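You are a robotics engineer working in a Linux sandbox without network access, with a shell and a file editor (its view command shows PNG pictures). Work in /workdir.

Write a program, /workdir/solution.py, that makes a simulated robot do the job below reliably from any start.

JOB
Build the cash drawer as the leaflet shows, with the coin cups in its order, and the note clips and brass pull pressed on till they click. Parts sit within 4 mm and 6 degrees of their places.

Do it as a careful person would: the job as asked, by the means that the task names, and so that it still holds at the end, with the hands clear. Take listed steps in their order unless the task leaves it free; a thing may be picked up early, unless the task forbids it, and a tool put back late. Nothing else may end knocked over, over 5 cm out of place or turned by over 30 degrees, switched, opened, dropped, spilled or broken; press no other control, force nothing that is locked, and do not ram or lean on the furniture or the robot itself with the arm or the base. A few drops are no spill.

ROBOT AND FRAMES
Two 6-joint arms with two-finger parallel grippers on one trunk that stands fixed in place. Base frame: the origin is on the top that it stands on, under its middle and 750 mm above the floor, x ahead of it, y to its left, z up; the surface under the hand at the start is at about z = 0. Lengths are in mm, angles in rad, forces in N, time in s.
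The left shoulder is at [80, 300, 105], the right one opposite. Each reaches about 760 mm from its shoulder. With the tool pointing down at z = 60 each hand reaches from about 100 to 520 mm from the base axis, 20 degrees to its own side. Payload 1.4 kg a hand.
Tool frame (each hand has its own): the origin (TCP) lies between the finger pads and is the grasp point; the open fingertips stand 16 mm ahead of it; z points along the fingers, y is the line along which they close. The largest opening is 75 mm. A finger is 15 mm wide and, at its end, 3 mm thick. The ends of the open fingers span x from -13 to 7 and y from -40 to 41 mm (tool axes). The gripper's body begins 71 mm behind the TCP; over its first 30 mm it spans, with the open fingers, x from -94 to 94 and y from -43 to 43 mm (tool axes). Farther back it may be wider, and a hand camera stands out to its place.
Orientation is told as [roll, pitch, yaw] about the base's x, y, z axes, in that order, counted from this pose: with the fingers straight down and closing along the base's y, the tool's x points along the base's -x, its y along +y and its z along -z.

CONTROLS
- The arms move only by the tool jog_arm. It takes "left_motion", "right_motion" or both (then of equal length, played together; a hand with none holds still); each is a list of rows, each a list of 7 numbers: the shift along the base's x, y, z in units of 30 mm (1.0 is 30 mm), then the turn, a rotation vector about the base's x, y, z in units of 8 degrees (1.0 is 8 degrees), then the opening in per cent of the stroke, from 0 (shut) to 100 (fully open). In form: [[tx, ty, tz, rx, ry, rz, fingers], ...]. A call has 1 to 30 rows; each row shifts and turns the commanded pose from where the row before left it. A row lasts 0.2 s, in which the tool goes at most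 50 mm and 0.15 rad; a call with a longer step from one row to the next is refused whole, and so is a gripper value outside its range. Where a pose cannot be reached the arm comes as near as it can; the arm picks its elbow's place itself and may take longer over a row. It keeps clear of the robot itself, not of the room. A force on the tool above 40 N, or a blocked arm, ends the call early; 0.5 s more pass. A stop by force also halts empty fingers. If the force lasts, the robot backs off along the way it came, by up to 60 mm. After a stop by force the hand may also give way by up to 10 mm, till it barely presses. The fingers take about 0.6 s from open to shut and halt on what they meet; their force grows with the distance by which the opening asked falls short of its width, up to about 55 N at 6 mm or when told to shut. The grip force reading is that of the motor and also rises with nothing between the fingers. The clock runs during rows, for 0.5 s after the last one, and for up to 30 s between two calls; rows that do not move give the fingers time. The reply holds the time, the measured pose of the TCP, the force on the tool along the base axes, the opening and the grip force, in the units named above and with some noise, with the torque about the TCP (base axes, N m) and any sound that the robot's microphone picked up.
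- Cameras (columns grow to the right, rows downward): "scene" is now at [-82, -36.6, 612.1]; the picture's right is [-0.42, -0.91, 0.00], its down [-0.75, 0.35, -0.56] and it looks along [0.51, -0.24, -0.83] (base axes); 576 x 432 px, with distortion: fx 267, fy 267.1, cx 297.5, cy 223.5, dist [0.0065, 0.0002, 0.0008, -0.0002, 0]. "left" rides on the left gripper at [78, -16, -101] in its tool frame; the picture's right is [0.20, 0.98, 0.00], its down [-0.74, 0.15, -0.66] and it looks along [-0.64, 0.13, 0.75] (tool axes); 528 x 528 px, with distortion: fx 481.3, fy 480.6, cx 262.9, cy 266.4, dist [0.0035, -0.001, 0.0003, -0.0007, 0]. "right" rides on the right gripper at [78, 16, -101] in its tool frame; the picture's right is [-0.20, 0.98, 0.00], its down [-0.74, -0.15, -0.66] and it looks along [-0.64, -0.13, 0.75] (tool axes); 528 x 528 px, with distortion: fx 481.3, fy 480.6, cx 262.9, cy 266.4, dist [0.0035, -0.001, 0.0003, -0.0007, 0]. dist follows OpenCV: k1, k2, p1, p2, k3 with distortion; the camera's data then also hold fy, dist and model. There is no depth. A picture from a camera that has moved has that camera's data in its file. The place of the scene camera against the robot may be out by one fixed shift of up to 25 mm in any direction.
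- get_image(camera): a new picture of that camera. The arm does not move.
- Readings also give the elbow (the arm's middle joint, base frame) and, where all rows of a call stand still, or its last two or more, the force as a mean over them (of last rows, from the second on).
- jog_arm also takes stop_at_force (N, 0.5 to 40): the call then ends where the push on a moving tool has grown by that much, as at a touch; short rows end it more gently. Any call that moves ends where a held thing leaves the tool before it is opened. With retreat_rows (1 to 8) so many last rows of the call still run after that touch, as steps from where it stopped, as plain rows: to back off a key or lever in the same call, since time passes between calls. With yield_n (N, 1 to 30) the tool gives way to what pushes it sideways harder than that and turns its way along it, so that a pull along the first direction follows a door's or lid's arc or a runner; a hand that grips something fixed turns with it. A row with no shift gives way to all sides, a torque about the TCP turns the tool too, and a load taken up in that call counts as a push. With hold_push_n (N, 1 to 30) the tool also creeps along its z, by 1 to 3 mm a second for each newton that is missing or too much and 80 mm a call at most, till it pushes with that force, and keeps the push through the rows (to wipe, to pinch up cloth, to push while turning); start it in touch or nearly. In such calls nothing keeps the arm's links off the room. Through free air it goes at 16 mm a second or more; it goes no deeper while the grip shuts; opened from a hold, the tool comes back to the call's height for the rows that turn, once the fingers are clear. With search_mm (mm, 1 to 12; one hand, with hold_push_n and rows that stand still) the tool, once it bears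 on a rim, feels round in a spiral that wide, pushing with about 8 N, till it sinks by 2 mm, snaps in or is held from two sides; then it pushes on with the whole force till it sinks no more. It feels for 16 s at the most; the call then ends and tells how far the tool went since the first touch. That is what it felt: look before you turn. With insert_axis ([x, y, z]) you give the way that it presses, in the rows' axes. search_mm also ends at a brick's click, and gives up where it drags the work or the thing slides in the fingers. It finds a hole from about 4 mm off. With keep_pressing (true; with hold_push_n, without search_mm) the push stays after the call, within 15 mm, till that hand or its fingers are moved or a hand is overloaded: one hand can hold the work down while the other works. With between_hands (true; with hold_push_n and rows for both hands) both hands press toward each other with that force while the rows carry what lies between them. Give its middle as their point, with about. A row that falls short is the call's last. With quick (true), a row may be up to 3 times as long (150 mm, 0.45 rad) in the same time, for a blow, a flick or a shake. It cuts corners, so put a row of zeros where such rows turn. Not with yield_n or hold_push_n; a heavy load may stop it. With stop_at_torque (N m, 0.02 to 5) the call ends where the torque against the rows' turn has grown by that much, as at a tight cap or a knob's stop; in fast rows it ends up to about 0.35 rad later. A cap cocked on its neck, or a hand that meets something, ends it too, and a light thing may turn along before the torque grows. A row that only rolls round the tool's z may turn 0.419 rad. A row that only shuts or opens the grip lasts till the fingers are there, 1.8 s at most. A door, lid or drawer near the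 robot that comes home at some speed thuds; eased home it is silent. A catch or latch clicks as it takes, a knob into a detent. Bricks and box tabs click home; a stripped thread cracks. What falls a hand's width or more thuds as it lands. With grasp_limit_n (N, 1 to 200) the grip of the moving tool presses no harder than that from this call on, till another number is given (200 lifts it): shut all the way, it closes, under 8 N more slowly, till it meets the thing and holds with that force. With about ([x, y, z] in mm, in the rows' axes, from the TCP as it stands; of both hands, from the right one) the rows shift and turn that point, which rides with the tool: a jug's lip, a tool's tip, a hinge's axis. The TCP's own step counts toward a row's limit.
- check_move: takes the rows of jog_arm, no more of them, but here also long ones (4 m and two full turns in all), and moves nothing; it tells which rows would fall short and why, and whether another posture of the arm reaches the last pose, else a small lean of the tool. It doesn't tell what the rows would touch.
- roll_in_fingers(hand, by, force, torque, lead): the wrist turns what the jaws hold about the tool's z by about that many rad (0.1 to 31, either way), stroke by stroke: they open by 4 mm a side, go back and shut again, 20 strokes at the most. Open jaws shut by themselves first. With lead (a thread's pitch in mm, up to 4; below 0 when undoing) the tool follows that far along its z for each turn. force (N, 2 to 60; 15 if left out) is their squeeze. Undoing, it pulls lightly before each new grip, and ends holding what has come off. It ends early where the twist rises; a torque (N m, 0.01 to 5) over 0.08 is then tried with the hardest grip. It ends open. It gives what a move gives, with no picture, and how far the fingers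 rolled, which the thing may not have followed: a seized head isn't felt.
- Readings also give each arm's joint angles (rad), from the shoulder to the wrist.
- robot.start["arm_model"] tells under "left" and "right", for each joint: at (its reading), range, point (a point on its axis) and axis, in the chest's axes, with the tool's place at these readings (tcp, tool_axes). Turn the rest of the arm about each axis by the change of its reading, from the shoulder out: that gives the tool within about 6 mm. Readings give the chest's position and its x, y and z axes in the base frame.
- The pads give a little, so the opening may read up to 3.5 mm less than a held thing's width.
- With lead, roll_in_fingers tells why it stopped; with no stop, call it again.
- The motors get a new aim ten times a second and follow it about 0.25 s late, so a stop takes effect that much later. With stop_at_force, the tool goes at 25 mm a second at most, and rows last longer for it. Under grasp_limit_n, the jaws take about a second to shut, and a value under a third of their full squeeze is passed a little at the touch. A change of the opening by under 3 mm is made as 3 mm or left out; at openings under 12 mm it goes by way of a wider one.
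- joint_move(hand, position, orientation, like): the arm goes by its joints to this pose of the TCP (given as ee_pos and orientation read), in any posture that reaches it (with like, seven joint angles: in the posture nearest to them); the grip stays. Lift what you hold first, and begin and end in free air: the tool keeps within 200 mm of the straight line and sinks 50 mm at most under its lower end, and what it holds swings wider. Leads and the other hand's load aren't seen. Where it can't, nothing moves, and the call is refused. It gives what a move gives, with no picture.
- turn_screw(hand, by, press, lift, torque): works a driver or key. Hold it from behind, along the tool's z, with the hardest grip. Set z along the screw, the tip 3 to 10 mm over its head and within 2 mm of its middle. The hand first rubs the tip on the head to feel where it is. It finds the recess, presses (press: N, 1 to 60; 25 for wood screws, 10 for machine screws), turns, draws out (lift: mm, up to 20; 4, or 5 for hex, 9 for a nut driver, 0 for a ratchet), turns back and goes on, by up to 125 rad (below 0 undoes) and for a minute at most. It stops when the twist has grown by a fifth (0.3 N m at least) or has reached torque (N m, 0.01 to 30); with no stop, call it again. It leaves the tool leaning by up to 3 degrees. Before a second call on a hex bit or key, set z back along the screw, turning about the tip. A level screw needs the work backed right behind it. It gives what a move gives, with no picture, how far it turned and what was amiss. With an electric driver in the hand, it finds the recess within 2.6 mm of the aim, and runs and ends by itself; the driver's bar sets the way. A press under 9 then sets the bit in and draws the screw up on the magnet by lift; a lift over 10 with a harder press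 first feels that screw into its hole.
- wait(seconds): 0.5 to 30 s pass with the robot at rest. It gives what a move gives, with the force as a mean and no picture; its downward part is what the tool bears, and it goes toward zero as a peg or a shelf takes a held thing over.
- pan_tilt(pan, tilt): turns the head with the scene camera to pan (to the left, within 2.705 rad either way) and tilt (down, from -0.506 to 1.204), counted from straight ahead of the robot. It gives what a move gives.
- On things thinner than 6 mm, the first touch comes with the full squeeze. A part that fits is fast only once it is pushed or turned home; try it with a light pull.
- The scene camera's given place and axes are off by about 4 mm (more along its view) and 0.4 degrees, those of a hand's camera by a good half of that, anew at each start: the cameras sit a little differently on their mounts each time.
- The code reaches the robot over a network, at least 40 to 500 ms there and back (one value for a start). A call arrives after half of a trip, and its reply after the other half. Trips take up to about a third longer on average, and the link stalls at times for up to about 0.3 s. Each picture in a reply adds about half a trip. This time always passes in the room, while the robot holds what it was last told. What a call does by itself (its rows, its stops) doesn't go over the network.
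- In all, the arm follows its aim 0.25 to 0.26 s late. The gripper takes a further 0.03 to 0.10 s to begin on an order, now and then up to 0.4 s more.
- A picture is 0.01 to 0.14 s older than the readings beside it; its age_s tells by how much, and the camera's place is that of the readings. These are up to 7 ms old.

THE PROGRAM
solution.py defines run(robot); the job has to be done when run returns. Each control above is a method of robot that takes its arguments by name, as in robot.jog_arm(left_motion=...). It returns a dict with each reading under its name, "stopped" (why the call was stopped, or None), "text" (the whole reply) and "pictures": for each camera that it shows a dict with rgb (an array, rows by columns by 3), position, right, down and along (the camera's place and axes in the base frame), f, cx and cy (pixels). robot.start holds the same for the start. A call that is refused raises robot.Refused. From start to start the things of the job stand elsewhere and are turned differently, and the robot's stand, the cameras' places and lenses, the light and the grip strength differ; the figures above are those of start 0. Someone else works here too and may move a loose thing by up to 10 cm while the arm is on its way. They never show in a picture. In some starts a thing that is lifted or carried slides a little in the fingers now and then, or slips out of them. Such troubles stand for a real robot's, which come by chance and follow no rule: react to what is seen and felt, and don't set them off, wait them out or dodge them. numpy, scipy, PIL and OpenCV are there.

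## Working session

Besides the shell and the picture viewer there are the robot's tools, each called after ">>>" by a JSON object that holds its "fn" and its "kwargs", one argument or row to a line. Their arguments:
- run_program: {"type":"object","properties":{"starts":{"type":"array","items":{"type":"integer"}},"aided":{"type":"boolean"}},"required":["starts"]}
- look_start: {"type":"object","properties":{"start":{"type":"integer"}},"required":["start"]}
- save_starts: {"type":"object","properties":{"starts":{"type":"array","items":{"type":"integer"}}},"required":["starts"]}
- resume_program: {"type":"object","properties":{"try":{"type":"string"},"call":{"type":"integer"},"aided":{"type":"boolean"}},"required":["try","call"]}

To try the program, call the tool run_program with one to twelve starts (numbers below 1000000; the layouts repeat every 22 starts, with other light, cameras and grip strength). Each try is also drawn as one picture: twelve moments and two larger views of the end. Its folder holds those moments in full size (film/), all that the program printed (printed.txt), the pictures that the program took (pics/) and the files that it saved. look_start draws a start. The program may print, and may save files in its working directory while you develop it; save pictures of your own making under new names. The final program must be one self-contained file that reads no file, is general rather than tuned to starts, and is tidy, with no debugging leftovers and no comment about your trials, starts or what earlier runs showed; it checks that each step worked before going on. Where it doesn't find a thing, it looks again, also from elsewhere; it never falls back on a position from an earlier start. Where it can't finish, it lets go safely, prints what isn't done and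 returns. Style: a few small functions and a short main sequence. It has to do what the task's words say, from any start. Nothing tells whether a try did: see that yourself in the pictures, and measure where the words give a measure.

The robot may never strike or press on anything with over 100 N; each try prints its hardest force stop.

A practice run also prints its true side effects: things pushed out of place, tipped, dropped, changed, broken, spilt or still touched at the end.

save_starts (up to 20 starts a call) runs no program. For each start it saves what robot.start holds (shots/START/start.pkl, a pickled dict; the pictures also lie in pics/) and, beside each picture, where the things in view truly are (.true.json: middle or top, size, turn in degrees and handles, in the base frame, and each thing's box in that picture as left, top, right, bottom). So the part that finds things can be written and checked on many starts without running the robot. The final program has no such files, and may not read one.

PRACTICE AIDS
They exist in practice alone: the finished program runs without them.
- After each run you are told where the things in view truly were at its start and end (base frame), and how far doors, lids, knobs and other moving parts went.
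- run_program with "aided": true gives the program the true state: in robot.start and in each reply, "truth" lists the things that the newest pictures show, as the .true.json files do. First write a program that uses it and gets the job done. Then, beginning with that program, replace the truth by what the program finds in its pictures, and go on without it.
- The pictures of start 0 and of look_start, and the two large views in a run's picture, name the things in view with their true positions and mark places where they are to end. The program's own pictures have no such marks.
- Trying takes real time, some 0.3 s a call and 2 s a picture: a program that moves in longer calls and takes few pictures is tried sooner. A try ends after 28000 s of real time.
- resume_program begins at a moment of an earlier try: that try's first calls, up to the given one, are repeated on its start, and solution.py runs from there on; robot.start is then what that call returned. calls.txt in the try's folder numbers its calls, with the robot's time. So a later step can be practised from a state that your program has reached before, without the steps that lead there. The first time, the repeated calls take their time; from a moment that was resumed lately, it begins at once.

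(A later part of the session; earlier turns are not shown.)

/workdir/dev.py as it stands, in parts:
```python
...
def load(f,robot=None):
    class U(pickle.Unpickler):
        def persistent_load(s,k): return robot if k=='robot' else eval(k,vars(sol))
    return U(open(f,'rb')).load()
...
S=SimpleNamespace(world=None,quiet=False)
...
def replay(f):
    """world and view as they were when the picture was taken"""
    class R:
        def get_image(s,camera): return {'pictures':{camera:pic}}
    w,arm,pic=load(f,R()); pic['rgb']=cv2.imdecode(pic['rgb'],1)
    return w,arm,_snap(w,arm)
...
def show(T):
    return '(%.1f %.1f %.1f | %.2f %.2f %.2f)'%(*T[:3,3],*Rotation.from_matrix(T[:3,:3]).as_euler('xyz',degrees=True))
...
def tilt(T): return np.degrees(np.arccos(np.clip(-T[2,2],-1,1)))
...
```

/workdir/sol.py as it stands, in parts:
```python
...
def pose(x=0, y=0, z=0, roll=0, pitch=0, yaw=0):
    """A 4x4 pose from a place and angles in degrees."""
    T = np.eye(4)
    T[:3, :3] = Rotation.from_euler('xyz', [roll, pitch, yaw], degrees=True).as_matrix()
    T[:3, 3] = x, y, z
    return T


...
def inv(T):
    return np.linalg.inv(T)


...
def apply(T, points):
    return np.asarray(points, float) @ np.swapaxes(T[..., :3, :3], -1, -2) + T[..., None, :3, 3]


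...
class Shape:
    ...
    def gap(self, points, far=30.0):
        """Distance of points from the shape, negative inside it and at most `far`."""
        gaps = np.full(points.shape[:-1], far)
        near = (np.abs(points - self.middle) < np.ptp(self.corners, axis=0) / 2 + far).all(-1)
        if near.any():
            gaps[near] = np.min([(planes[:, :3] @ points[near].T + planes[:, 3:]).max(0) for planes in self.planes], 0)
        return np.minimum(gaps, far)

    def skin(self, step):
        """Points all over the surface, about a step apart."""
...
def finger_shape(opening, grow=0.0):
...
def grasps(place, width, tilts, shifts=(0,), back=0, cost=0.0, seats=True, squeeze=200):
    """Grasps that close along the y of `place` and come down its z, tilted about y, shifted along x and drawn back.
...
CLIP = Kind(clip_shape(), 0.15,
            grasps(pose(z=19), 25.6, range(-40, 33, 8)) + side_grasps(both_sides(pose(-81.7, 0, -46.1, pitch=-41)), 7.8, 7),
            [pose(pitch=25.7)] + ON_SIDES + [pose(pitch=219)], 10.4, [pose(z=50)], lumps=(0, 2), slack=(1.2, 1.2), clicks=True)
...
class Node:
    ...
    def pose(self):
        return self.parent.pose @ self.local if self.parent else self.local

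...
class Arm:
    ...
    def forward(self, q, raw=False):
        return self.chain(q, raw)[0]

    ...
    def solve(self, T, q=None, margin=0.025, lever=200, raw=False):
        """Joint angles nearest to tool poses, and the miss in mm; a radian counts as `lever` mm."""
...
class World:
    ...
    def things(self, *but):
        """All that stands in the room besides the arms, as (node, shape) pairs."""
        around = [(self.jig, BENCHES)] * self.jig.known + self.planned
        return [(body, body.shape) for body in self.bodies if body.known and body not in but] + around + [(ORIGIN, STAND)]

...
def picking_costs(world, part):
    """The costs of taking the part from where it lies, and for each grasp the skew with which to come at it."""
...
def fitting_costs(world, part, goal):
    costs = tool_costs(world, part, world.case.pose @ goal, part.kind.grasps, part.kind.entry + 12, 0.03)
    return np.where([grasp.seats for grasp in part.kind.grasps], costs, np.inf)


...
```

```bash
cd /workdir; cat > x18.py <<'E'
from dev import *
S.quiet=2
w,arm,v=replay('runs/035_start36/v0818.pkl')
p=arm.load; print(arm.limits.T)
def trial(giver,given,grasp,count=30000):
    taker=giver.other
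    q=w.random.uniform(*(giver.limits+[.15,-.15]).T,(count,6)); q[:,0]=w.random.uniform(-.3,1.8,count)*(1 if giver.side=='left' else -1)
    T=giver.forward(q)@inv(given)@grasp.pose
    ok=(np.abs(T[:,:3,3]-[290,0,250])<[190,280,120]).all(1)&(T[:,2,2]<0.1); q,T=q[ok],T[ok]
    q2,miss=taker.solve(np.array([T,T@pose(z=-60)]),margin=.12); both=miss.max(0)<2
    G=giver.forward(q[both])
    room=np.minimum(w.room(giver,q[both],but=[taker]),w.room(taker,q2[0,both],but=[giver]))>25 if both.any() else both[both]
    return ok.sum(),both.sum(),room.sum(),(np.percentile(np.c_[T[both][room][:,:3,3],-T[both][room][:,2,2]*100,-G[room,2,2]*100],[10,50,90],axis=0).round().T.tolist()) if room.any() else ''
for k in 22,25:
  for j in (0,1,8,9,10,11,18,19):
    t=time.time(); print(k,j,*trial(arm,CLIP.grasps[k].pose,CLIP.grasps[j]),'%.1f'%(time.time()-t))
E
python x18.py
```

```text
[[-2.57 -1.52  0.45 -1.52  0.05 -2.02]
 [ 3.01  2.05  3.04  1.52  3.09  2.02]]
22 0 1037 0 0  0.2
22 1 1015 15 11 [[176.0, 189.0, 252.0], [-61.0, 24.0, 156.0], [132.0, 153.0, 226.0], [50.0, 67.0, 77.0], [22.0, 35.0, 67.0]] 0.2
22 8 1301 1 0  0.2
22 9 1332 95 75 [[146.0, 238.0, 355.0], [-101.0, 70.0, 162.0], [150.0, 206.0, 308.0], [17.0, 53.0, 78.0], [-19.0, 36.0, 69.0]] 0.5
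22 10 1377 4 2 [[130.0, 144.0, 158.0], [-69.0, -57.0, -46.0], [188.0, 209.0, 230.0], [66.0, 73.0, 80.0], [45.0, 52.0, 59.0]] 0.2
22 11 1298 98 77 [[144.0, 226.0, 321.0], [-110.0, 24.0, 120.0], [159.0, 222.0, 323.0], [14.0, 57.0, 78.0], [-9.0, 38.0, 71.0]] 0.5
22 18 1532 18 6 [[155.0, 189.0, 291.0], [-98.0, -41.0, 0.0], [168.0, 200.0, 228.0], [52.0, 72.0, 84.0], [15.0, 30.0, 50.0]] 0.3
22 19 1488 253 178 [[172.0, 270.0, 397.0], [-98.0, 43.0, 162.0], [178.0, 258.0, 344.0], [7.0, 37.0, 63.0], [-13.0, 23.0, 69.0]] 1.0
25 0 1220 21 8 [[106.0, 187.0, 247.0], [-48.0, 1.0, 88.0], [157.0, 186.0, 284.0], [39.0, 73.0, 81.0], [49.0, 58.0, 73.0]] 0.2
25 1 1226 419 336 [[179.0, 293.0, 420.0], [-122.0, 68.0, 202.0], [154.0, 227.0, 332.0], [3.0, 35.0, 72.0], [-41.0, 5.0, 58.0]] 1.4
25 8 929 34 13 [[165.0, 225.0, 318.0], [-100.0, -30.0, 67.0], [150.0, 192.0, 277.0], [44.0, 63.0, 83.0], [-1.0, 35.0, 66.0]] 0.2
25 9 959 364 287 [[183.0, 290.0, 409.0], [-96.0, 45.0, 175.0], [160.0, 243.0, 346.0], [2.0, 32.0, 65.0], [-32.0, 11.0, 63.0]] 1.1
25 10 860 24 12 [[141.0, 212.0, 244.0], [-39.0, 5.0, 130.0], [154.0, 192.0, 245.0], [46.0, 70.0, 83.0], [7.0, 54.0, 89.0]] 0.2
25 11 862 359 273 [[173.0, 278.0, 396.0], [-106.0, 44.0, 170.0], [172.0, 249.0, 343.0], [0.0, 34.0, 63.0], [-31.0, 18.0, 62.0]] 1.1
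25 18 619 24 7 [[182.0, 244.0, 291.0], [-64.0, 23.0, 73.0], [212.0, 236.0, 282.0], [46.0, 69.0, 76.0], [31.0, 45.0, 74.0]] 0.2
25 19 615 236 158 [[184.0, 286.0, 402.0], [-104.0, 47.0, 145.0], [197.0, 273.0, 351.0], [-5.0, 26.0, 59.0], [-13.0, 20.0, 63.0]] 0.8
```

```bash
cd /workdir; awk '/PASSED \[1141\]/{f=1} f' runs/035_start23/log.txt | grep -v "^  fit" | cut -c1-170 | head -50
```

```text
PASSED [1141] [0.53 0.5  1.17 1.14 0.58 0.56] [ 1.31 -0.41  2.12  0.91  1.98 -1.45]
   in hand [1146] (-1.0 -0.2 1.7 | -0.02 0.63 -0.07) off (1.4 -0.4 31.3 | -0.06 -0.12 -0.05)
   in hand [1148] (-0.9 -0.2 1.5 | -0.02 0.88 0.25) off (-0.4 -0.5 17.5 | 0.14 0.45 -0.32)
   step [1150] [0. 0.] top 7.1 (-0.1 -0.8 6.9 | 0.06 0.13 -0.10) F 8 -0 4
   in hand [1152] (-0.9 -0.2 1.5 | -0.08 1.24 0.36) off (-0.0 -0.4 7.0 | 0.08 -0.03 -0.16)
   step [1152] [0. 0.] top 7.0 (-0.0 -0.4 7.0 | 0.08 -0.03 -0.16) F 6 -0 9
   slide [1155] [2.5 0. ] -> [0.74 0.14 7.57] F -5 -0 4
   in hand [1157] (-0.9 -0.2 1.4 | -0.06 1.26 0.42) off (0.1 -0.4 7.1 | -0.02 -0.41 -0.07)
   step [1157] [0.74 0.14] top 7.1 (0.1 -0.4 7.1 | -0.02 -0.41 -0.07) F 6 -0 6
   slide [1160] [-2.5  0. ] -> [-10.87  -0.16   8.05] F -0 0 2
   step [1161] [-10.87  -0.16] top -3.0 (-11.8 -0.5 -3.6 | 0.11 0.39 -0.16) F 8 1 2
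   in hand [1163] (-0.8 -0.2 1.3 | 0.03 1.12 0.51) off (-12.2 -0.3 -2.8 | 0.06 -0.26 -0.19)
   step [1163] [-11.91  -0.37] top -2.8 (-12.2 -0.3 -2.8 | 0.06 -0.26 -0.19) F 6 0 6
   WORKED to -2.8 [1163] (-12.2 -0.3 -2.8 | 0.06 -0.26 -0.19)
   press [1164] 8 (-12.7 0.2 -3.3 | 0.01 -0.14 -0.09) F [ 2.3 -0.7  8.1]
   press [1165] 12 (-11.0 0.7 -6.5 | 0.00 -0.25 0.03) F [ 2.1 -0.1 10.3]
   press [1166] 16 (-11.2 0.6 -7.7 | 0.01 -0.08 0.03) F [-1.8 -0.9 14. ]
   press [1167] 20 (-11.3 0.1 -8.0 | 0.12 0.04 -0.07) F [ 2.9 -0.4 21.6]
   press [1168] 24 (-11.8 -0.0 -8.4 | 0.12 0.15 -0.07) F [-2.1 -0.3 23.4]
   press [1169] 28 (-13.0 -0.3 -12.6 | 0.14 0.96 -0.19) F [-2.1 -0.5 23.9]
   press [1170] 32 (-14.1 0.2 -13.8 | 0.20 1.13 -0.06) F [-3.6 -0.5 28.9]
   press [1171] 36 (-14.2 -0.3 -14.4 | 0.21 1.25 -0.18) F [-5.6  0.3 33.2]
   press [1172] 40 (-14.3 0.2 -14.7 | 0.21 1.25 -0.18) F [-1.7 -1.  38.9]
   press [1173] 9 (417.0 -308.8 72.6 | 179.88 9.19 -179.71) F [-3.2 -0.1 11.2]
 PLACED [1177] True False (-0.9 1.3 0.1 | -0.07 0.02 0.09) 1.6
HAS MOVED note clip [1181]
locate note clip [1181]
 NOT CONFIRMED note clip [1185]
find note clip [1185]
 examine [ 390.45 -308.01   43.11] [1185]
  weigh 1187 0.83/59 score 40 rival 34 (401.7 -309.9 15.9 | -0.54 25.66 -0.33) 
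  weigh 1189 0.84/53 score 38 rival 31 (400.1 -309.4 14.8 | -0.34 26.24 -0.32) 
  weigh 1191 0.82/37 score 23 rival 21 (402.5 -309.2 16.5 | -0.74 25.17 -0.69) 
FOUND note clip [1191] (400.8 -309.5 18.0 | -0.04 25.68 -0.13)
LOCATED note clip [1191] (400.8 -309.5 18.0 | -0.04 25.68 -0.13)
note clip: no grasp gets at it
RECOVER [1191] [('left', 74.9, False), ('right', 74.9, False)]
locate note clip [1195]
LOCATED note clip [1197] (400.9 -309.5 17.9 | -0.06 25.68 -0.18)
note clip: no grasp gets at it
RECOVER [1201] [('left', 74.9, False), ('right', 74.9, False)]
locate note clip [1201]
LOCATED note clip [1203] (401.0 -309.5 17.9 | -0.07 25.67 -0.18)
note clip: no grasp gets at it
RECOVER [1207] [('left', 74.9, False), ('right', 74.9, False)]
locate note clip [1207]
LOCATED note clip [1209] (401.1 -309.4 17.8 | -0.08 25.67 -0.17)
note clip: no grasp gets at it
RECOVER [1213] [('left', 74.9, False), ('right', 74.9, False)]
locate note clip [1213]
```

```bash
cd /workdir; grep -h -B1 -A1 "FOLLOW FAILED\|out of reach" runs/035_start2[345]/log.txt runs/035_start34/log.txt | grep -v "^  fit" | cut -c1-260 | head -60
```

```text
   [714] left hand out of reach, approached as far as the arm can: row 5 (row 5: the arm would meet the robot's body; short by 4.0 mm and 0.0 rad)
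   [715] left hand out of reach, approached as far as the arm can: row 2 (row 2: the arm would meet the robot's body; short by 4.0 mm and 0.017 rad)
   [716] left hand out of reach, approached as far as the arm can: row 1 (row 1: the arm would meet the robot's body; short by 5.0 mm and 0.017 rad)
green cup: the hand does not get to it
--
   [736] left hand out of reach, approached as far as the arm can: row 3 (row 3: the arm would meet the robot's body; short by 8.0 mm and 0.0 rad)
   [737] left hand out of reach, approached as far as the arm can: row 1 (row 1: the arm would meet the robot's body; short by 11.0 mm and 0.017 rad)
   [738] left hand out of reach, approached as far as the arm can: row 1 (row 1: the arm would meet the robot's body; short by 9.0 mm and 0.017 rad)
   [739] left hand out of reach, approached as far as the arm can: row 1 (row 1: the arm would meet the robot's body; short by 10.0 mm and 0.017 rad)
green cup: the hand does not get to it
--
   [759] right hand out of reach, approached as far as the arm can: row 7 (row 7: the arm would meet the robot's body; short by 6.0 mm and 0.0 rad)
FOLLOW FAILED from [ 1.38 -0.24  2.32  1.31  1.72 -0.99] to [ 1.34 -0.21  2.49  1.1   1.73 -1.04] at [ 1.36 -0.23  2.42  1.2   1.72 -1.02] cmd [ 1.35 -0.21  2.43  1.19  1.73 -1.03] (137.6 -192.9 45.2 | 173.51 -13.98 -40.43)
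green cup: the right arm was held back
--
   [782] left hand out of reach, approached as far as the arm can: row 4 (row 4: the arm would meet the robot's body; short by 5.0 mm and 0.0 rad)
   [783] left hand out of reach, approached as far as the arm can: row 1 (row 1: the arm would meet the robot's body; short by 6.0 mm and 0.017 rad)
green cup: the hand does not get to it
--
LOCATED green cup [791] (140.0 -199.8 -0.1 | 0.31 -0.11 152.30)
FOLLOW FAILED from [1.25 0.5  1.29 1.01 1.24 0.23] to [-1.75  0.    1.55  1.1   1.57  0.23] at [-1.74  0.09  1.45  1.14  1.55  0.23] cmd [-1.75 -0.02  1.56  1.08  1.58  0.23] (12.9 640.4 197.6 | -174.68 23.85 -66.40)
TRAVEL FAILED the left arm was held back [793] left [-1.74  0.09  1.45  1.14  1.55  0.23] (12.9 640.4 197.6 | -174.68 23.85 -66.40) -> [-1.75  0.    1.55  1.1   1.57  0.23] (11.2 622.5 196.8 | -175.47 25.40 -66.23) room [30. 30.]
--
   in hand [819] (-1.2 0.2 0.8 | 0.28 0.67 7.86) off (-132.1 333.8 11.7 | -1.78 -0.54 177.93)
   [823] left hand out of reach, approached as far as the arm can: row 1 (row 1: the arm would meet the robot's body; short by 11.0 mm and 0.035 rad)
FOLLOW FAILED from [ 1.47 -0.2   2.4   0.83  2.1   1.6 ] to [ 1.75 -0.22  2.03  1.38  2.09  1.93] at [ 1.48 -0.2   2.4   0.83  2.1   1.6 ] cmd [ 1.48 -0.18  2.39  0.83  2.09  1.61] (134.1 87.7 26.6 | -175.51 31.01 -172.72)
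green cup: the left arm was held back
--
LEG note clip  left grasp 8 tilt 35 skew 4 -> (105.0 105.0 10.0 | 0.00 25.70 158.80) 2s
   [972] left hand out of reach, approached as far as the arm can: row 18 (row 18: the arm would meet the robot's body; short by 10.0 mm and 0.035 rad)
FOLLOW FAILED from [-1.75  0.    1.55  1.11  1.57  0.73] to [ 1.81 -0.07  2.3   1.18  2.02 -0.41] at [ 1.83 -0.22  2.18  1.28  2.04 -0.45] cmd [ 1.83 -0.2   2.19  1.26  2.03 -0.44] (117.1 134.0 116.8 | 159.87 -18.19 49.58)
TRAVEL FAILED the left arm was held back [972] left [ 1.83 -0.22  2.18  1.28  2.04 -0.45] (117.1 134.0 116.8 | 159.87 -18.19 49.58) -> [ 1.81 -0.07  2.3   1.18  2.02 -0.41] (120.7 151.1 69.4 | 164.41 -25.92 51.19) room [10.58 -0.55]
--
   in hand [406] (1.7 -0.2 -5.9 | -0.70 17.53 -0.46) off (-140.5 -234.1 14.9 | -1.86 -0.65 -158.75)
FOLLOW FAILED from [ 0.56 -0.39  2.57  1.21  2.04  1.75] to [ 0.83 -0.52  2.3   1.51  1.98  2.01] at [ 0.82 -0.52  2.3   1.5   1.98  1.89] cmd [ 0.84 -0.53  2.29  1.51  1.96  2.01] (153.9 -213.5 100.0 | 172.34 21.88 115.84)
FOLLOW FAILED from [ 0.81 -0.52  2.3   1.5   1.98  1.89] to [ 0.94 -0.66  2.26  1.51  1.97  2.01] at [ 0.92 -0.67  2.26  1.49  1.97  1.82] cmd [ 0.94 -0.68  2.27  1.51  1.99  2.02] (145.9 -194.8 131.3 | 162.56 18.39 122.12)
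locate cross rail [413]
--
LEG cross rail  right grasp 0 tilt 24 skew 0 -> home tilt 24 0s
FOLLOW FAILED from [-1.75  0.    1.56  1.1   1.57  1.5 ] to [ 0.85 -0.63  2.31  1.5   1.89  2.  ] at [ 0.84 -0.65  2.31  1.49  1.89  1.86] cmd [ 0.85 -0.65  2.32  1.5   1.9   2.01] (139.1 -201.8 111.5 | 167.95 15.11 117.84)
TRAVEL FAILED the right arm was held back [426] right [ 0.84 -0.65  2.31  1.49  1.89  1.86] (139.1 -201.8 111.5 | 167.95 15.11 117.84) -> [ 0.85 -0.63  2.31  1.5   1.89  2.  ] (144.0 -199.3 111.7 | 166.75 13.93 110.22) room [17.79 23.01]
--
LEG cross rail  right grasp 0 tilt 24 skew 0 -> home tilt 24 0s
FOLLOW FAILED from [-1.75 -0.    1.55  1.1   1.57  1.5 ] to [ 0.83 -0.59  2.32  1.5   1.9   2.  ] at [ 0.84 -0.61  2.33  1.49  1.9   1.87] cmd [ 0.84 -0.61  2.33  1.5   1.91  2.01] (139.8 -205.4 103.0 | 170.53 16.69 117.55)
TRAVEL FAILED the right arm was held back [443] right [ 0.84 -0.61  2.33  1.49  1.9   1.87] (139.8 -205.4 103.0 | 170.53 16.69 117.55) -> [ 0.83 -0.59  2.32  1.5   1.9   2.  ] (145.0 -203.5 103.5 | 169.09 15.81 110.12) room [2.74 4.03]
--
LEG cross rail  right grasp 0 tilt 24 skew 0 -> home tilt 24 0s
FOLLOW FAILED from [-1.75  0.    1.55  1.1   1.57  1.5 ] to [ 0.83 -0.59  2.32  1.5   1.9   2.  ] at [ 0.83 -0.59  2.32  1.49  1.9   1.88] cmd [ 0.84 -0.6   2.33  1.5   1.91  2.01] (141.1 -203.5 103.4 | 170.78 16.56 117.34)
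TRAVEL FAILED the right arm was held back [460] right [ 0.83 -0.59  2.32  1.49  1.9   1.88] (141.1 -203.5 103.4 | 170.78 16.56 117.34) -> [ 0.83 -0.59  2.32  1.5   1.9   2.  ] (145.2 -203.3 103.6 | 169.14 15.80 110.09) room [3.5  4.15]
--
LEG cross rail  right grasp 0 tilt 24 skew 0 -> home tilt 24 0s
FOLLOW FAILED from [-1.75  0.    1.54  1.11  1.57  1.5 ] to [ 0.83 -0.59  2.32  1.5   1.9   2.  ] at [ 0.83 -0.59  2.32  1.49  1.9   1.87] cmd [ 0.84 -0.6   2.33  1.5   1.91  2.01] (141.6 -205.1 102.9 | 170.92 16.86 117.12)
TRAVEL FAILED the right arm was held back [477] right [ 0.83 -0.59  2.32  1.49  1.9   1.87] (141.6 -205.1 102.9 | 170.92 16.86 117.12) -> [ 0.83 -0.59  2.32  1.5   1.9   2.  ] (145.4 -203.2 103.7 | 169.17 15.79 110.06) room [3.32 4.24]
--
LEG cross rail  right grasp 0 tilt 24 skew 0 -> home tilt 24 0s
FOLLOW FAILED from [-1.75  0.01  1.55  1.1   1.57  1.5 ] to [ 0.83 -0.59  2.32  1.5   1.9   2.  ] at [ 0.83 -0.59  2.32  1.49  1.9   1.87] cmd [ 0.84 -0.6   2.33  1.5   1.91  2.01] (140.3 -204.7 102.4 | 171.05 16.64 117.32)
TRAVEL FAILED the right arm was held back [494] right [ 0.83 -0.59  2.32  1.49  1.9   1.87] (140.3 -204.7 102.4 | 171.05 16.64 117.32) -> [ 0.83 -0.59  2.32  1.5   1.9   2.  ] (145.5 -203.0 103.8 | 169.20 15.78 110.05) room [3.07 4.32]
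--
LEG cross rail  right grasp 0 tilt 24 skew 0 -> home tilt 24 0s
FOLLOW FAILED from [-1.75  0.    1.54  1.11  1.57  1.51] to [ 0.83 -0.59  2.32  1.5   1.9   2.  ] at [ 0.83 -0.59  2.32  1.5   1.9   1.87] cmd [ 0.84 -0.59  2.33  1.5   1.91  2.01] (140.0 -205.8 103.3 | 171.15 16.71 117.25)
```

```bash
cd /workdir; grep -h "right b\|left b" runs/035_start*/log.txt | cut -c1-130; grep -h "FOLLOW FAILED" runs/03[0-5]*/log.txt | grep -v "0.83 -0.59" | cut -c19-200 | head -40
```

```text
  right b [-11.12   3.69  -5.16] d [ 0.12 -0.15 -0.85 -1.49 -0.06 -1.53] k [ 0.09  0.75  0.06 -0.59  0.25 -0.07] mount [ 0.42  0.8
  left b [9.23 0.04 5.69] d [ 0.2   0.07  1.58  0.89  1.1  -1.93] k [ 0.12  0.55  0.16 -0.6   0.16 -0.22] mount [ 0.06  1.55  0.05
  right b [ 2.98 -4.    1.83] d [ 0.08 -0.17  0.37  1.01 -1.21  2.36] k [ 0.15  0.   -0.27 -0.09 -0.2   0.04] mount [ 0.08 -1.32 -
  left b [ 7.39 -1.06  0.02] d [-0.61 -0.24  0.67  1.62 -0.83 -1.76] k [ 0.1  -0.07 -0.29 -0.29  0.01  0.13] mount [-0.26  0.18 -0
  right b [-30.13  -2.14  -7.39] d [ 0.09 -0.22 -1.5  -5.61 -0.27  1.75] k [-0.07  0.09 -0.14 -0.11 -0.2  -0.13] mount [ 0.42  0.9
  left b [10.75 -2.87 -7.18] d [ 1.01 -0.68 -0.04  2.63  2.76 -0.7 ] k [ 0.38 -0.28 -0.57 -0.4   0.24  0.11] mount [ 0.61 -0.42  0
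  right b [ 4.6  -4.39 -3.43] d [-0.43 -0.43 -0.11  0.83 -1.59  0.37] k [-0.28  0.2  -0.25 -0.   -0.45 -0.19] mount [-0.14 -0.69 -
  left b [ 9.88  0.15 -3.19] d [-0.37 -0.64  0.14  1.79 -0.94  1.61] k [ 0.18  0.49 -0.4  -0.11 -0.21 -0.09] mount [-0.15  1.3   1
  right b [-8.56  3.39 -3.43] d [-0.   -0.04 -0.54 -1.46  0.82 -2.51] k [-0.11  1.13  0.05 -0.48  0.08  0.08] mount [ 0.1   1.47  
  left b [ 6.49 -4.48 -2.62] d [ 0.66 -0.19 -0.12  1.37  3.49  1.22] k [ 0.18  0.24 -0.3  -0.25  0.09  0.08] mount [ 0.96  0.69  0
  right b [ 1.64 -0.69 -8.56] d [ 0.97 -0.07 -1.24  2.07  1.29  1.74] k [-0.09  0.74 -0.22 -1.11 -0.02 -0.09] mount [ 0.15  1.5  -
  left b [-13.71  -0.27  -4.28] d [ 0.29 -0.51 -0.64 -2.22  1.67  1.58] k [-0.02  0.34 -0.28 -0.73  0.06  0.19] mount [-1.44 -0.37
  right b [ 3.    2.1  -2.41] d [ 0.7  -0.33 -0.51  0.51  0.53 -2.34] k [-0.21 -0.09 -0.39  0.15 -0.02  0.41] mount [-1.42 -1.31 -
  left b [ 1.21 -0.65 -0.07] d [-0.12 -0.33  0.94 -0.92  0.91  2.11] k [-0.12  0.41 -0.24 -0.05  0.09  0.24] mount [-1.55  1.01  0
  right b [-11.45  -2.14  -0.94] d [-0.78 -0.62  0.25 -3.82 -1.69  0.73] k [ 0.11  0.45 -0.04  0.01 -0.35  0.12] mount [ 0.57  1.6
  left b [-5.1  -2.15 -4.4 ] d [ 0.09 -0.52 -0.35 -1.17  0.99  2.32] k [ 0.    0.14 -0.25 -0.45  0.03  0.19] mount [-1.87  1.86  2
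  right b [-5.37  2.65 -5.5 ] d [ 0.    0.52 -1.51  0.4  -0.57  0.37] k [-0.43 -0.6  -0.25 -0.38  0.2   0.18] mount [-1.5   1.81 -
  left b [ 1.47  6.09 -1.58] d [0.28 0.06 0.11 0.47 1.42 8.69] k [-0.34 -0.33 -0.17 -0.4   0.19 -0.07] mount [ 0.48 -0.31 -1.4  -0
  right b [-11.41   3.59  -1.95] d [-0.93 -0.43 -0.48 -2.62 -1.1   1.64] k [-0.25  0.69  0.07 -0.76  0.39 -0.08] mount [-0.37  1.9
  left b [20.05  3.77  5.27] d [0.45 0.04 1.79 2.88 2.43 4.89] k [ 0.05  1.23 -0.59 -0.13  0.38  0.13] mount [-0.03  0.15 -0.35 -0
 [1.47 0.75 0.82 1.3  1.65 0.35] to [1.47 0.73 0.81 1.51 1.53 0.36] at [1.48 0.74 0.72 1.51 1.58 0.36] cmd [1.47 0.71 0.81 1.52 1.51 0.37] (101.0 -117.5 136.1 | 179.66 5.69 120.18)
 [1.48 0.74 0.72 1.51 1.58 0.36] to [-1.75  0.    1.55  1.1   1.57  0.36] at [-1.71 -0.09  1.59  1.08  1.62  0.38] cmd [-1.76 -0.02  1.57  1.08  1.56  0.36] (42.1 609.4 208.9 | -171.
 [-1.72 -0.09  1.59  1.08  1.62  0.38] to [ 0.89  0.5   1.36  1.19  1.53 -1.57] at [ 0.75  0.44  0.88  1.48  1.47 -1.5 ] cmd [ 0.88  0.52  1.38  1.17  1.51 -1.56] (400.5 39.8 220.7 |
 [ 0.9   0.53  1.19  1.48  1.53 -1.57] to [1.29 0.19 1.85 1.02 1.52 0.44] at [1.28 0.16 1.93 0.95 1.48 0.42] cmd [1.29 0.21 1.87 0.99 1.54 0.44] (125.8 32.8 51.0 | -177.11 -0.21 134.
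 [-1.79  0.06  1.51  1.13  1.52 -0.86] to [1.45 0.74 0.96 1.12 1.64 0.36] at [1.45 0.63 1.11 1.01 1.59 0.35] cmd [1.45 0.72 0.98 1.08 1.63 0.35] (118.0 -161.7 86.1 | -175.55 17.31 12
 [-1.8   0.01  1.56  1.06  1.51 -0.02] to [1.03 0.02 1.98 1.06 1.53 0.49] at [ 1.01 -0.01  2.06  1.    1.5   0.48] cmd [1.03 0.04 1.99 1.03 1.53 0.51] (173.6 89.6 66.3 | -177.74 -0.1
 [-1.78  0.01  1.57  1.04  1.52  0.22] to [1.03 0.02 1.98 1.06 1.53 0.5 ] at [ 1.01 -0.03  2.06  1.    1.49  0.48] cmd [1.03 0.04 1.99 1.03 1.53 0.49] (173.4 89.3 68.3 | -177.35 0.45
 [ 1.28 -0.63  2.41  0.98  1.31  0.89] to [-1.75  0.    1.55  1.1   1.57  0.89] at [-1.77 -0.    1.61  1.01  1.55  0.85] cmd [-1.74  0.03  1.53  1.11  1.6   0.89] (43.9 645.4 185.2 |
 [-1.77  0.05  1.48  1.14  1.56 -1.2 ] to [ 1.59 -0.18  1.77  1.26  2.45 -1.06] at [ 1.62 -0.17  1.73  1.37  2.44 -0.96] cmd [ 1.61 -0.2   1.77  1.28  2.49 -1.04] (217.2 79.2 270.9 |
 [ 1.66 -0.12  1.7   1.52  2.42 -0.84] to [-1.75  0.    1.55  1.1   1.57 -0.84] at [-1.68  0.19  1.46  1.22  1.57 -0.81] cmd [-1.74  0.02  1.53  1.08  1.57 -0.82] (10.1 625.3 159.4 |
 [-1.68  0.18  1.47  1.22  1.57 -0.81] to [-1.75  0.    1.55  1.1   1.57 -0.81] at [-1.67  0.13  1.49  1.23  1.58 -0.81] cmd [-1.74 -0.03  1.55  1.08  1.61 -0.81] (11.7 616.8 171.5 |
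 [-1.68  0.13  1.49  1.23  1.58 -0.81] to [ 0.44  0.12  1.76  1.18  0.91 -1.12] at [ 0.47  0.39  1.52  1.34  0.98 -1.31] cmd [ 0.46  0.09  1.76  1.16  0.91 -1.13] (334.5 109.3 90.1 |
 [ 0.47  0.39  1.52  1.34  0.98 -1.31] to [-1.75  0.    1.55  1.1   1.57 -1.31] at [-1.63  0.13  1.5   1.21  1.71 -1.26] cmd [-1.74 -0.03  1.55  1.08  1.61 -1.31] (-5.8 631.7 179.1 |
 [-1.63  0.13  1.5   1.21  1.71 -1.26] to [ 1.09 -0.04  1.98  1.28  1.13 -1.16] at [ 1.07  0.24  1.87  1.35  1.2  -1.31] cmd [ 1.1  -0.06  1.98  1.3   1.13 -1.14] (167.2 104.8 62.0 |
 [ 1.06  0.51  1.7   1.47  1.25 -1.42] to [ 1.03  0.45  1.58  1.52  1.28 -1.41] at [ 1.07  0.56  1.65  1.49  1.25 -1.31] cmd [ 1.07  0.56  1.65  1.49  1.25 -1.31] (182.8 90.5 37.8 | 
 [-0.37  0.16  1.92  1.14  1.64 -1.96] to [-0.37  0.19  1.99  0.95  1.6  -1.96] at [-0.38  0.19  2.    1.05  1.64 -1.95] cmd [-0.37  0.21  2.    0.93  1.59 -1.96] (316.9 -455.6 29.4 
 [-0.73  0.5   1.54  1.32  1.45  0.81] to [-0.71  0.52  1.64  1.15  1.4   0.83] at [-0.73  0.47  1.59  1.27  1.44  0.81] cmd [-0.7   0.53  1.66  1.14  1.38  0.84] (329.5 -465.8 52.5 
 [-0.42 -0.07  2.23  0.78  1.62 -1.98] to [-0.42 -0.01  2.28  0.58  1.58 -1.99] at [-0.42 -0.01  2.28  0.7   1.62 -1.99] cmd [-0.41  0.02  2.29  0.57  1.57 -2.  ] (311.4 -465.8 21.9 
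 [ 1.17  0.7   0.97  0.99  1.13 -0.25] to [1.64 0.92 0.48 1.07 1.57 0.48] at [1.39 0.74 0.51 1.15 1.33 0.14] cmd [1.64 0.94 0.48 1.09 1.55 0.47] (113.6 -227.2 229.1 | -157.96 37.85 1
 [1.39 0.74 0.51 1.15 1.33 0.14] to [1.14 0.65 0.8  1.42 1.7  0.4 ] at [1.35 0.8  0.34 1.22 1.33 0.13] cmd [1.14 0.64 0.81 1.43 1.71 0.41] (135.5 -228.6 243.0 | -157.57 40.01 114.21)
 [1.35 0.8  0.34 1.22 1.33 0.13] to [-1.75  0.    1.55  1.1   1.57  0.13] at [ 1.88 -0.79  1.96  1.51  2.16  1.32] cmd [-1.75 -0.02  1.56  1.09  1.58  0.11] (77.2 167.6 224.8 | -157.
 [ 1.88 -0.79  1.96  1.51  2.16  1.32] to [ 0.76  0.72  0.78  1.2   1.43 -1.28] at [ 1.88 -0.79  1.96  1.51  2.16  1.32] cmd [-1.75 -0.02  1.56  1.09  1.58  0.11] (77.2 167.6 224.8 |
 [ 1.88 -0.79  1.96  1.51  2.16  1.32] to [ 1.68  0.41  1.46  0.64  1.71 -0.39] at [ 1.88 -0.79  1.96  1.51  2.16  1.32] cmd [-1.75 -0.02  1.56  1.09  1.58  0.11] (77.2 167.6 224.8 |
 [ 1.88 -0.79  1.96  1.51  2.16  1.32] to [ 1.53 -0.    1.87  0.77  1.82  0.4 ] at [ 1.88 -0.79  1.96  1.51  2.16  1.32] cmd [-1.75 -0.02  1.56  1.09  1.58  0.11] (77.2 167.6 224.8 |
 [ 1.88 -0.79  1.96  1.51  2.16  1.32] to [ 1.62  0.27  1.38  1.2   1.55 -0.15] at [ 1.88 -0.79  1.96  1.51  2.16  1.32] cmd [-1.75 -0.02  1.56  1.09  1.58  0.11] (77.2 167.6 224.8 |
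 [ 1.88 -0.79  1.96  1.51  2.16  1.32] to [ 1.33 -0.12  2.03  0.86  2.12  1.46] at [ 1.88 -0.79  1.96  1.51  2.16  1.32] cmd [-1.75 -0.02  1.56  1.09  1.58  0.11] (77.2 167.6 224.8 |
 [ 1.88 -0.79  1.96  1.51  2.16  1.32] to [-1.75  0.    1.55  1.1   1.57  1.32] at [ 1.88 -0.79  1.96  1.51  2.16  1.32] cmd [-1.75 -0.02  1.56  1.09  1.58  0.11] (77.2 167.6 224.8 |
 [ 1.88 -0.79  1.96  1.51  2.16  1.32] to [ 1.55 -0.41  2.1   1.06  1.83  1.43] at [ 1.88 -0.79  1.96  1.51  2.16  1.32] cmd [-1.75 -0.02  1.56  1.09  1.58  0.11] (77.2 167.6 224.8 |
 [ 1.88 -0.79  1.96  1.51  2.16  1.32] to [ 1.31 -0.21  1.91  1.27  1.18  1.01] at [ 1.88 -0.79  1.96  1.51  2.16  1.32] cmd [-1.75 -0.02  1.56  1.09  1.58  0.11] (77.2 167.6 224.8 |
 [ 1.88 -0.79  1.96  1.51  2.16  1.32] to [ 1.25 -0.28  2.15  1.23  2.21  0.96] at [ 1.88 -0.79  1.96  1.51  2.16  1.32] cmd [-1.75 -0.02  1.56  1.09  1.58  0.11] (77.2 167.6 224.8 |
 [ 1.88 -0.79  1.96  1.51  2.16  1.32] to [ 0.45 -0.15  1.92  0.93  1.73 -0.61] at [ 1.88 -0.79  1.96  1.51  2.16  1.32] cmd [-1.75 -0.02  1.56  1.09  1.58  0.11] (77.2 167.6 224.8 |
 [ 1.88 -0.79  1.96  1.51  2.16  1.32] to [ 1.36 -0.83  2.19  1.45  1.75  2.  ] at [ 1.88 -0.79  1.96  1.51  2.16  1.32] cmd [-1.75 -0.02  1.56  1.09  1.58  0.11] (77.2 167.6 224.8 |
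 [ 1.88 -0.79  1.96  1.51  2.16  1.32] to [-1.75  0.    1.55  1.1   1.57  1.32] at [ 1.88 -0.79  1.96  1.51  2.16  1.32] cmd [-1.75 -0.02  1.56  1.09  1.58  0.11] (77.2 167.6 224.8 |
 [ 1.88 -0.79  1.96  1.51  2.16  1.32] to [ 0.78 -0.73  2.38  1.21  2.16  1.62] at [ 1.88 -0.79  1.96  1.51  2.16  1.32] cmd [-1.75 -0.02  1.56  1.09  1.58  0.11] (77.2 167.6 224.8 |
 [ 1.88 -0.79  1.96  1.51  2.16  1.32] to [-1.75  0.    1.55  1.1   1.57  1.32] at [ 1.88 -0.79  1.96  1.51  2.16  1.32] cmd [-1.75 -0.02  1.56  1.09  1.58  0.11] (77.2 167.6 224.8 |
 [ 1.88 -0.79  1.96  1.51  2.16  1.32] to [-1.75  0.    1.55  1.1   1.57  1.32] at [ 1.88 -0.79  1.96  1.51  2.16  1.32] cmd [-1.75 -0.02  1.56  1.09  1.58  0.11] (77.2 167.6 224.8 |
 [ 1.88 -0.79  1.96  1.51  2.16  1.32] to [ 1.88 -0.79  1.96  1.51  2.16  1.32] at [ 1.88 -0.79  1.96  1.51  2.16  1.32] cmd [-1.75 -0.02  1.56  1.09  1.58  0.11] (77.2 167.6 224.8 |
 [ 1.88 -0.79  1.96  1.51  2.16  1.32] to [-1.75  0.    1.55  1.1   1.57  1.32] at [ 1.88 -0.79  1.96  1.51  2.16  1.32] cmd [-1.75 -0.02  1.56  1.09  1.58  0.11] (77.2 167.6 224.8 |
 [ 1.88 -0.79  1.96  1.51  2.16  1.32] to [ 1.88 -0.79  1.96  1.51  2.16  1.32] at [ 1.88 -0.79  1.96  1.51  2.16  1.32] cmd [-1.75 -0.02  1.56  1.09  1.58  0.11] (77.2 167.6 224.8 |
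 [ 1.88 -0.79  1.96  1.51  2.16  1.32] to [-1.75  0.    1.55  1.1   1.57  1.32] at [ 1.88 -0.79  1.96  1.51  2.16  1.32] cmd [-1.75 -0.02  1.56  1.09  1.58  0.11] (77.2 167.6 224.8 |
```

```bash
cd /workdir; grep -h "^LEG\|^[a-z ]*: \|FOUND\|PLACED" runs/035_start23/log.txt | cut -c1-150 | sed -n 1,75p
```

```text
FOUND oak front [94] (139.1 -438.8 35.0 | 0.13 -0.14 -175.37)
FOUND red cup [101] (104.9 130.4 0.1 | -0.38 0.15 -51.12)
FOUND green cup [110] (142.1 -198.5 -0.1 | 0.23 0.02 150.84)
FOUND blue cup [117] (224.6 76.2 -0.2 | -0.48 -0.24 -2.74)
FOUND yellow cup [125] (171.9 -68.1 -0.0 | -0.29 0.11 -178.17)
FOUND black cup [133] (85.3 -63.8 0.1 | -0.33 -0.47 -175.83)
FOUND white cup [141] (310.6 138.5 0.1 | -0.09 -0.09 -102.11)
FOUND note clip [145] (370.0 4.1 12.8 | -90.02 0.05 -6.42)
FOUND brass pull [158] (237.5 167.8 16.3 | 0.22 -0.13 88.47)
FOUND blue cup [170] (165.7 3.6 -0.2 | 0.12 -0.17 -7.75)
LEG back board  right grasp 27 tilt 8 skew 0 -> home tilt 8 1s
 PLACED [208] True False (0.7 -0.7 0.2 | -0.11 0.02 -0.19) 1.4
LEG cross rail  right grasp 21 tilt 0 skew 0 -> home tilt 0 1s
 PLACED [254] True False (0.2 1.6 -0.3 | -0.32 0.07 -0.12) 2.1
LEG divider  right grasp 12 tilt 0 skew 0 -> home tilt 0 0s
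 PLACED [419] True False (0.6 0.4 -0.4 | 0.07 0.16 -0.12) 0.9
LEG divider  right grasp 12 tilt 1 skew 0 -> home tilt 0 0s
 PLACED [511] True False (0.8 0.8 -0.8 | -0.01 0.01 -0.29) 1.8
LEG oak front  right grasp 34 tilt 16 skew 0 -> home tilt 16 1s
 PLACED [578] True False (0.3 -0.1 0.1 | -0.10 0.41 -0.08) 0.8
LEG white cup  right grasp 1 tilt 24 skew 0 -> home tilt 24 1s
 PLACED [620] True False (-0.4 0.6 1.2 | 0.13 1.13 0.12) 1.9
LEG yellow cup  right grasp 5 tilt 8 skew 0 -> home tilt 8 0s
 PLACED [665] True False (1.0 0.5 -0.5 | 0.19 0.37 -0.28) 1.5
LEG red cup  right grasp 4 tilt 8 skew 0 -> home tilt 8 1s
 PLACED [703] True False (0.2 -0.4 -1.6 | 0.61 -0.02 0.08) 2.0
LEG green cup  left grasp 0 tilt 24 skew 0 -> (130.0 115.0 0.0 | 0.00 0.00 103.27) 5s
green cup: the hand does not get to it
LEG green cup  left grasp 28 tilt 1 skew 8 -> (105.0 105.0 0.0 | 0.00 0.00 1.64) 7s
green cup: the hand does not get to it
FOUND green cup [747] (139.2 -199.3 -0.2 | 0.04 -0.19 151.78)
LEG green cup  right grasp 30 tilt 15 skew 7 -> (275.0 55.0 0.0 | 0.00 0.00 -33.17) 5s
green cup: the right arm was held back
FOUND green cup [769] (140.0 -199.5 -0.2 | 0.14 -0.29 151.83)
LEG green cup  left grasp 0 tilt 24 skew 0 -> (65.0 130.0 0.0 | 0.00 0.00 -85.94) 6s
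green cup: the hand does not get to it
FOUND green cup [791] (140.0 -199.8 -0.1 | 0.31 -0.11 152.30)
green cup: the left arm was held back
FOUND green cup [796] (140.2 -199.6 -0.2 | 0.10 -0.24 151.24)
LEG green cup  left grasp 33 tilt 30 skew 2 -> (135.0 90.0 0.0 | 0.00 0.00 178.45) 7s
green cup: the left arm was held back
FOUND green cup [829] (137.8 87.7 -0.4 | -0.05 -0.28 -177.59)
LEG green cup  right grasp 7 tilt 0 skew 0 -> home tilt 0 0s
 PLACED [865] True False (1.0 0.0 -0.6 | 0.25 -0.21 0.08) 1.3
LEG blue cup  right grasp 6 tilt 0 skew 0 -> home tilt 0 0s
 PLACED [903] True False (-0.8 -0.4 -0.8 | -0.07 -0.00 -0.16) 1.2
LEG black cup  right grasp 9 tilt 8 skew 0 -> home tilt 8 0s
 PLACED [972] True False (-0.7 -0.1 -0.6 | 0.51 -0.14 -0.12) 1.2
LEG note clip  left grasp 6 tilt 16 skew 0 -> (315.0 75.0 10.0 | 0.00 25.70 16.47) 2s
LEG note clip  right grasp 0 tilt 40 skew 6 -> home tilt 40 0s
 PLACED [1038] True True (0.3 -0.2 -0.3 | -0.05 -0.03 0.02) 0.6
LEG note clip  right grasp 0 tilt 14 skew 0 -> home tilt 40 0s
 PLACED [1077] True True (0.6 0.2 -0.3 | 0.03 -0.16 -0.15) 1.0
LEG note clip  left grasp 24 tilt 0 skew 0 -> PASS home tilt 0 0s
note clip: the hands cannot meet
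LEG note clip  left grasp 25 tilt 0 skew 0 -> PASS home tilt 8 0s
 PLACED [1177] True False (-0.9 1.3 0.1 | -0.07 0.02 0.09) 1.6
FOUND note clip [1191] (400.8 -309.5 18.0 | -0.04 25.68 -0.13)
note clip: no grasp gets at it
note clip: no grasp gets at it
note clip: no grasp gets at it
note clip: no grasp gets at it
note clip: no grasp gets at it
note clip: no grasp gets at it
note clip: no grasp gets at it
note clip: no grasp gets at it
note clip: no grasp gets at it
note clip: no grasp gets at it
note clip: no grasp gets at it
note clip: no grasp gets at it
note clip: no grasp gets at it
note clip: no grasp gets at it
```

```bash
cd /workdir; ls runs/035_start23/tr*; cat > x19.py <<'E'
from dev import *
S.quiet=2
w,_=load('runs/035_start23/tr1191.pkl')
for c in w.clips: print(show(c.pose),c.fitted,show(c.goal))
p=[c for c in w.clips if not c.fitted][0]
print(picking_costs(w,p)[0].min(1), fitting_costs(w,p,p.goal).min(1))
a=w.arms[1]
for k,g in enumerate(CLIP.grasps[:20]):
    T=p.pose@g.pose; q,m=a.solve(T[None]); 
    pts=apply(T,finger_shape(38).skin(7))
    print(k,'%.0f'%tilt(T),m,w.room(a,q,38,[p,a.other]),[(getattr(n,'name','?'),round(s.gap(apply(inv(n.pose),pts)).min(),1)) for n,s in w.things(p) if s.gap(apply(inv(n.pose),pts)).min()<4])
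E
python x19.py
```

```text
runs/035_start23/tr0717.pkl
runs/035_start23/tr0739.pkl
runs/035_start23/tr0759.pkl
runs/035_start23/tr0785.pkl
runs/035_start23/tr0793.pkl
runs/035_start23/tr0823.pkl
runs/035_start23/tr1090.pkl
runs/035_start23/tr1191.pkl
runs/035_start23/tr1201.pkl
runs/035_start23/tr1207.pkl
runs/035_start23/tr1213.pkl
runs/035_start23/tr1219.pkl
runs/035_start23/tr1225.pkl
runs/035_start23/tr1231.pkl
runs/035_start23/tr1237.pkl
runs/035_start23/tr1243.pkl
runs/035_start23/tr1249.pkl
runs/035_start23/tr1255.pkl
runs/035_start23/tr1261.pkl
runs/035_start23/tr1267.pkl
runs/035_start23/tr1273.pkl
runs/035_start23/travel793.pkl
(430.6 -218.2 60.0 | -0.05 -0.01 -0.29) True (93.0 0.0 60.0 | 0.00 0.00 0.00)
(431.0 -125.4 60.0 | -0.00 0.00 -0.35) True (93.0 92.0 60.0 | 0.00 0.00 0.00)
(400.8 -309.5 18.0 | -0.04 25.68 -0.13) False (93.0 -92.0 60.0 | 0.00 0.00 0.00)
[inf inf] [inf 2.6]
0 14 [0.] [-3.44] [('back board', np.float64(-3.4))]
1 14 [151.7] [-2.9] [('case', np.float64(2.0))]
2 6 [0.] [-3.86] [('back board', np.float64(-3.9))]
3 6 [156.02] [-2.49] []
4 2 [0.] [-3.31] [('back board', np.float64(-3.3))]
5 2 [160.85] [-2.48] []
6 10 [0.] [-3.42] [('back board', np.float64(-3.4))]
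7 10 [166.05] [-2.95] [('back board', np.float64(3.4))]
8 18 [10.16] [-3.88] [('back board', np.float64(-3.5))]
9 18 [171.47] [-2.86] [('back board', np.float64(0.6))]
10 26 [32.95] [-4.01] [('back board', np.float64(-4.0))]
11 26 [177.24] [-4.96] [('back board', np.float64(-0.6))]
12 34 [55.62] [-4.01] [('leaflet', np.float64(-0.7)), ('back board', np.float64(-3.8))]
13 34 [183.96] [-4.87] [('back board', np.float64(-2.9))]
14 42 [78.13] [-11.02] [('leaflet', np.float64(-1.0)), ('back board', np.float64(-4.0))]
15 42 [192.49] [-5.28] [('back board', np.float64(-2.8))]
16 50 [100.45] [-18.86] [('case', np.float64(3.8)), ('leaflet', np.float64(-0.7)), ('back board', np.float64(-4.0))]
17 50 [202.33] [-12.19] [('case', np.float64(3.8)), ('back board', np.float64(-2.9))]
18 58 [122.53] [-26.2] [('jig', np.float64(1.7)), ('leaflet', np.float64(-1.0)), ('back board', np.float64(-4.0))]
19 58 [213.14] [-18.56] [('back board', np.float64(-3.7))]
```

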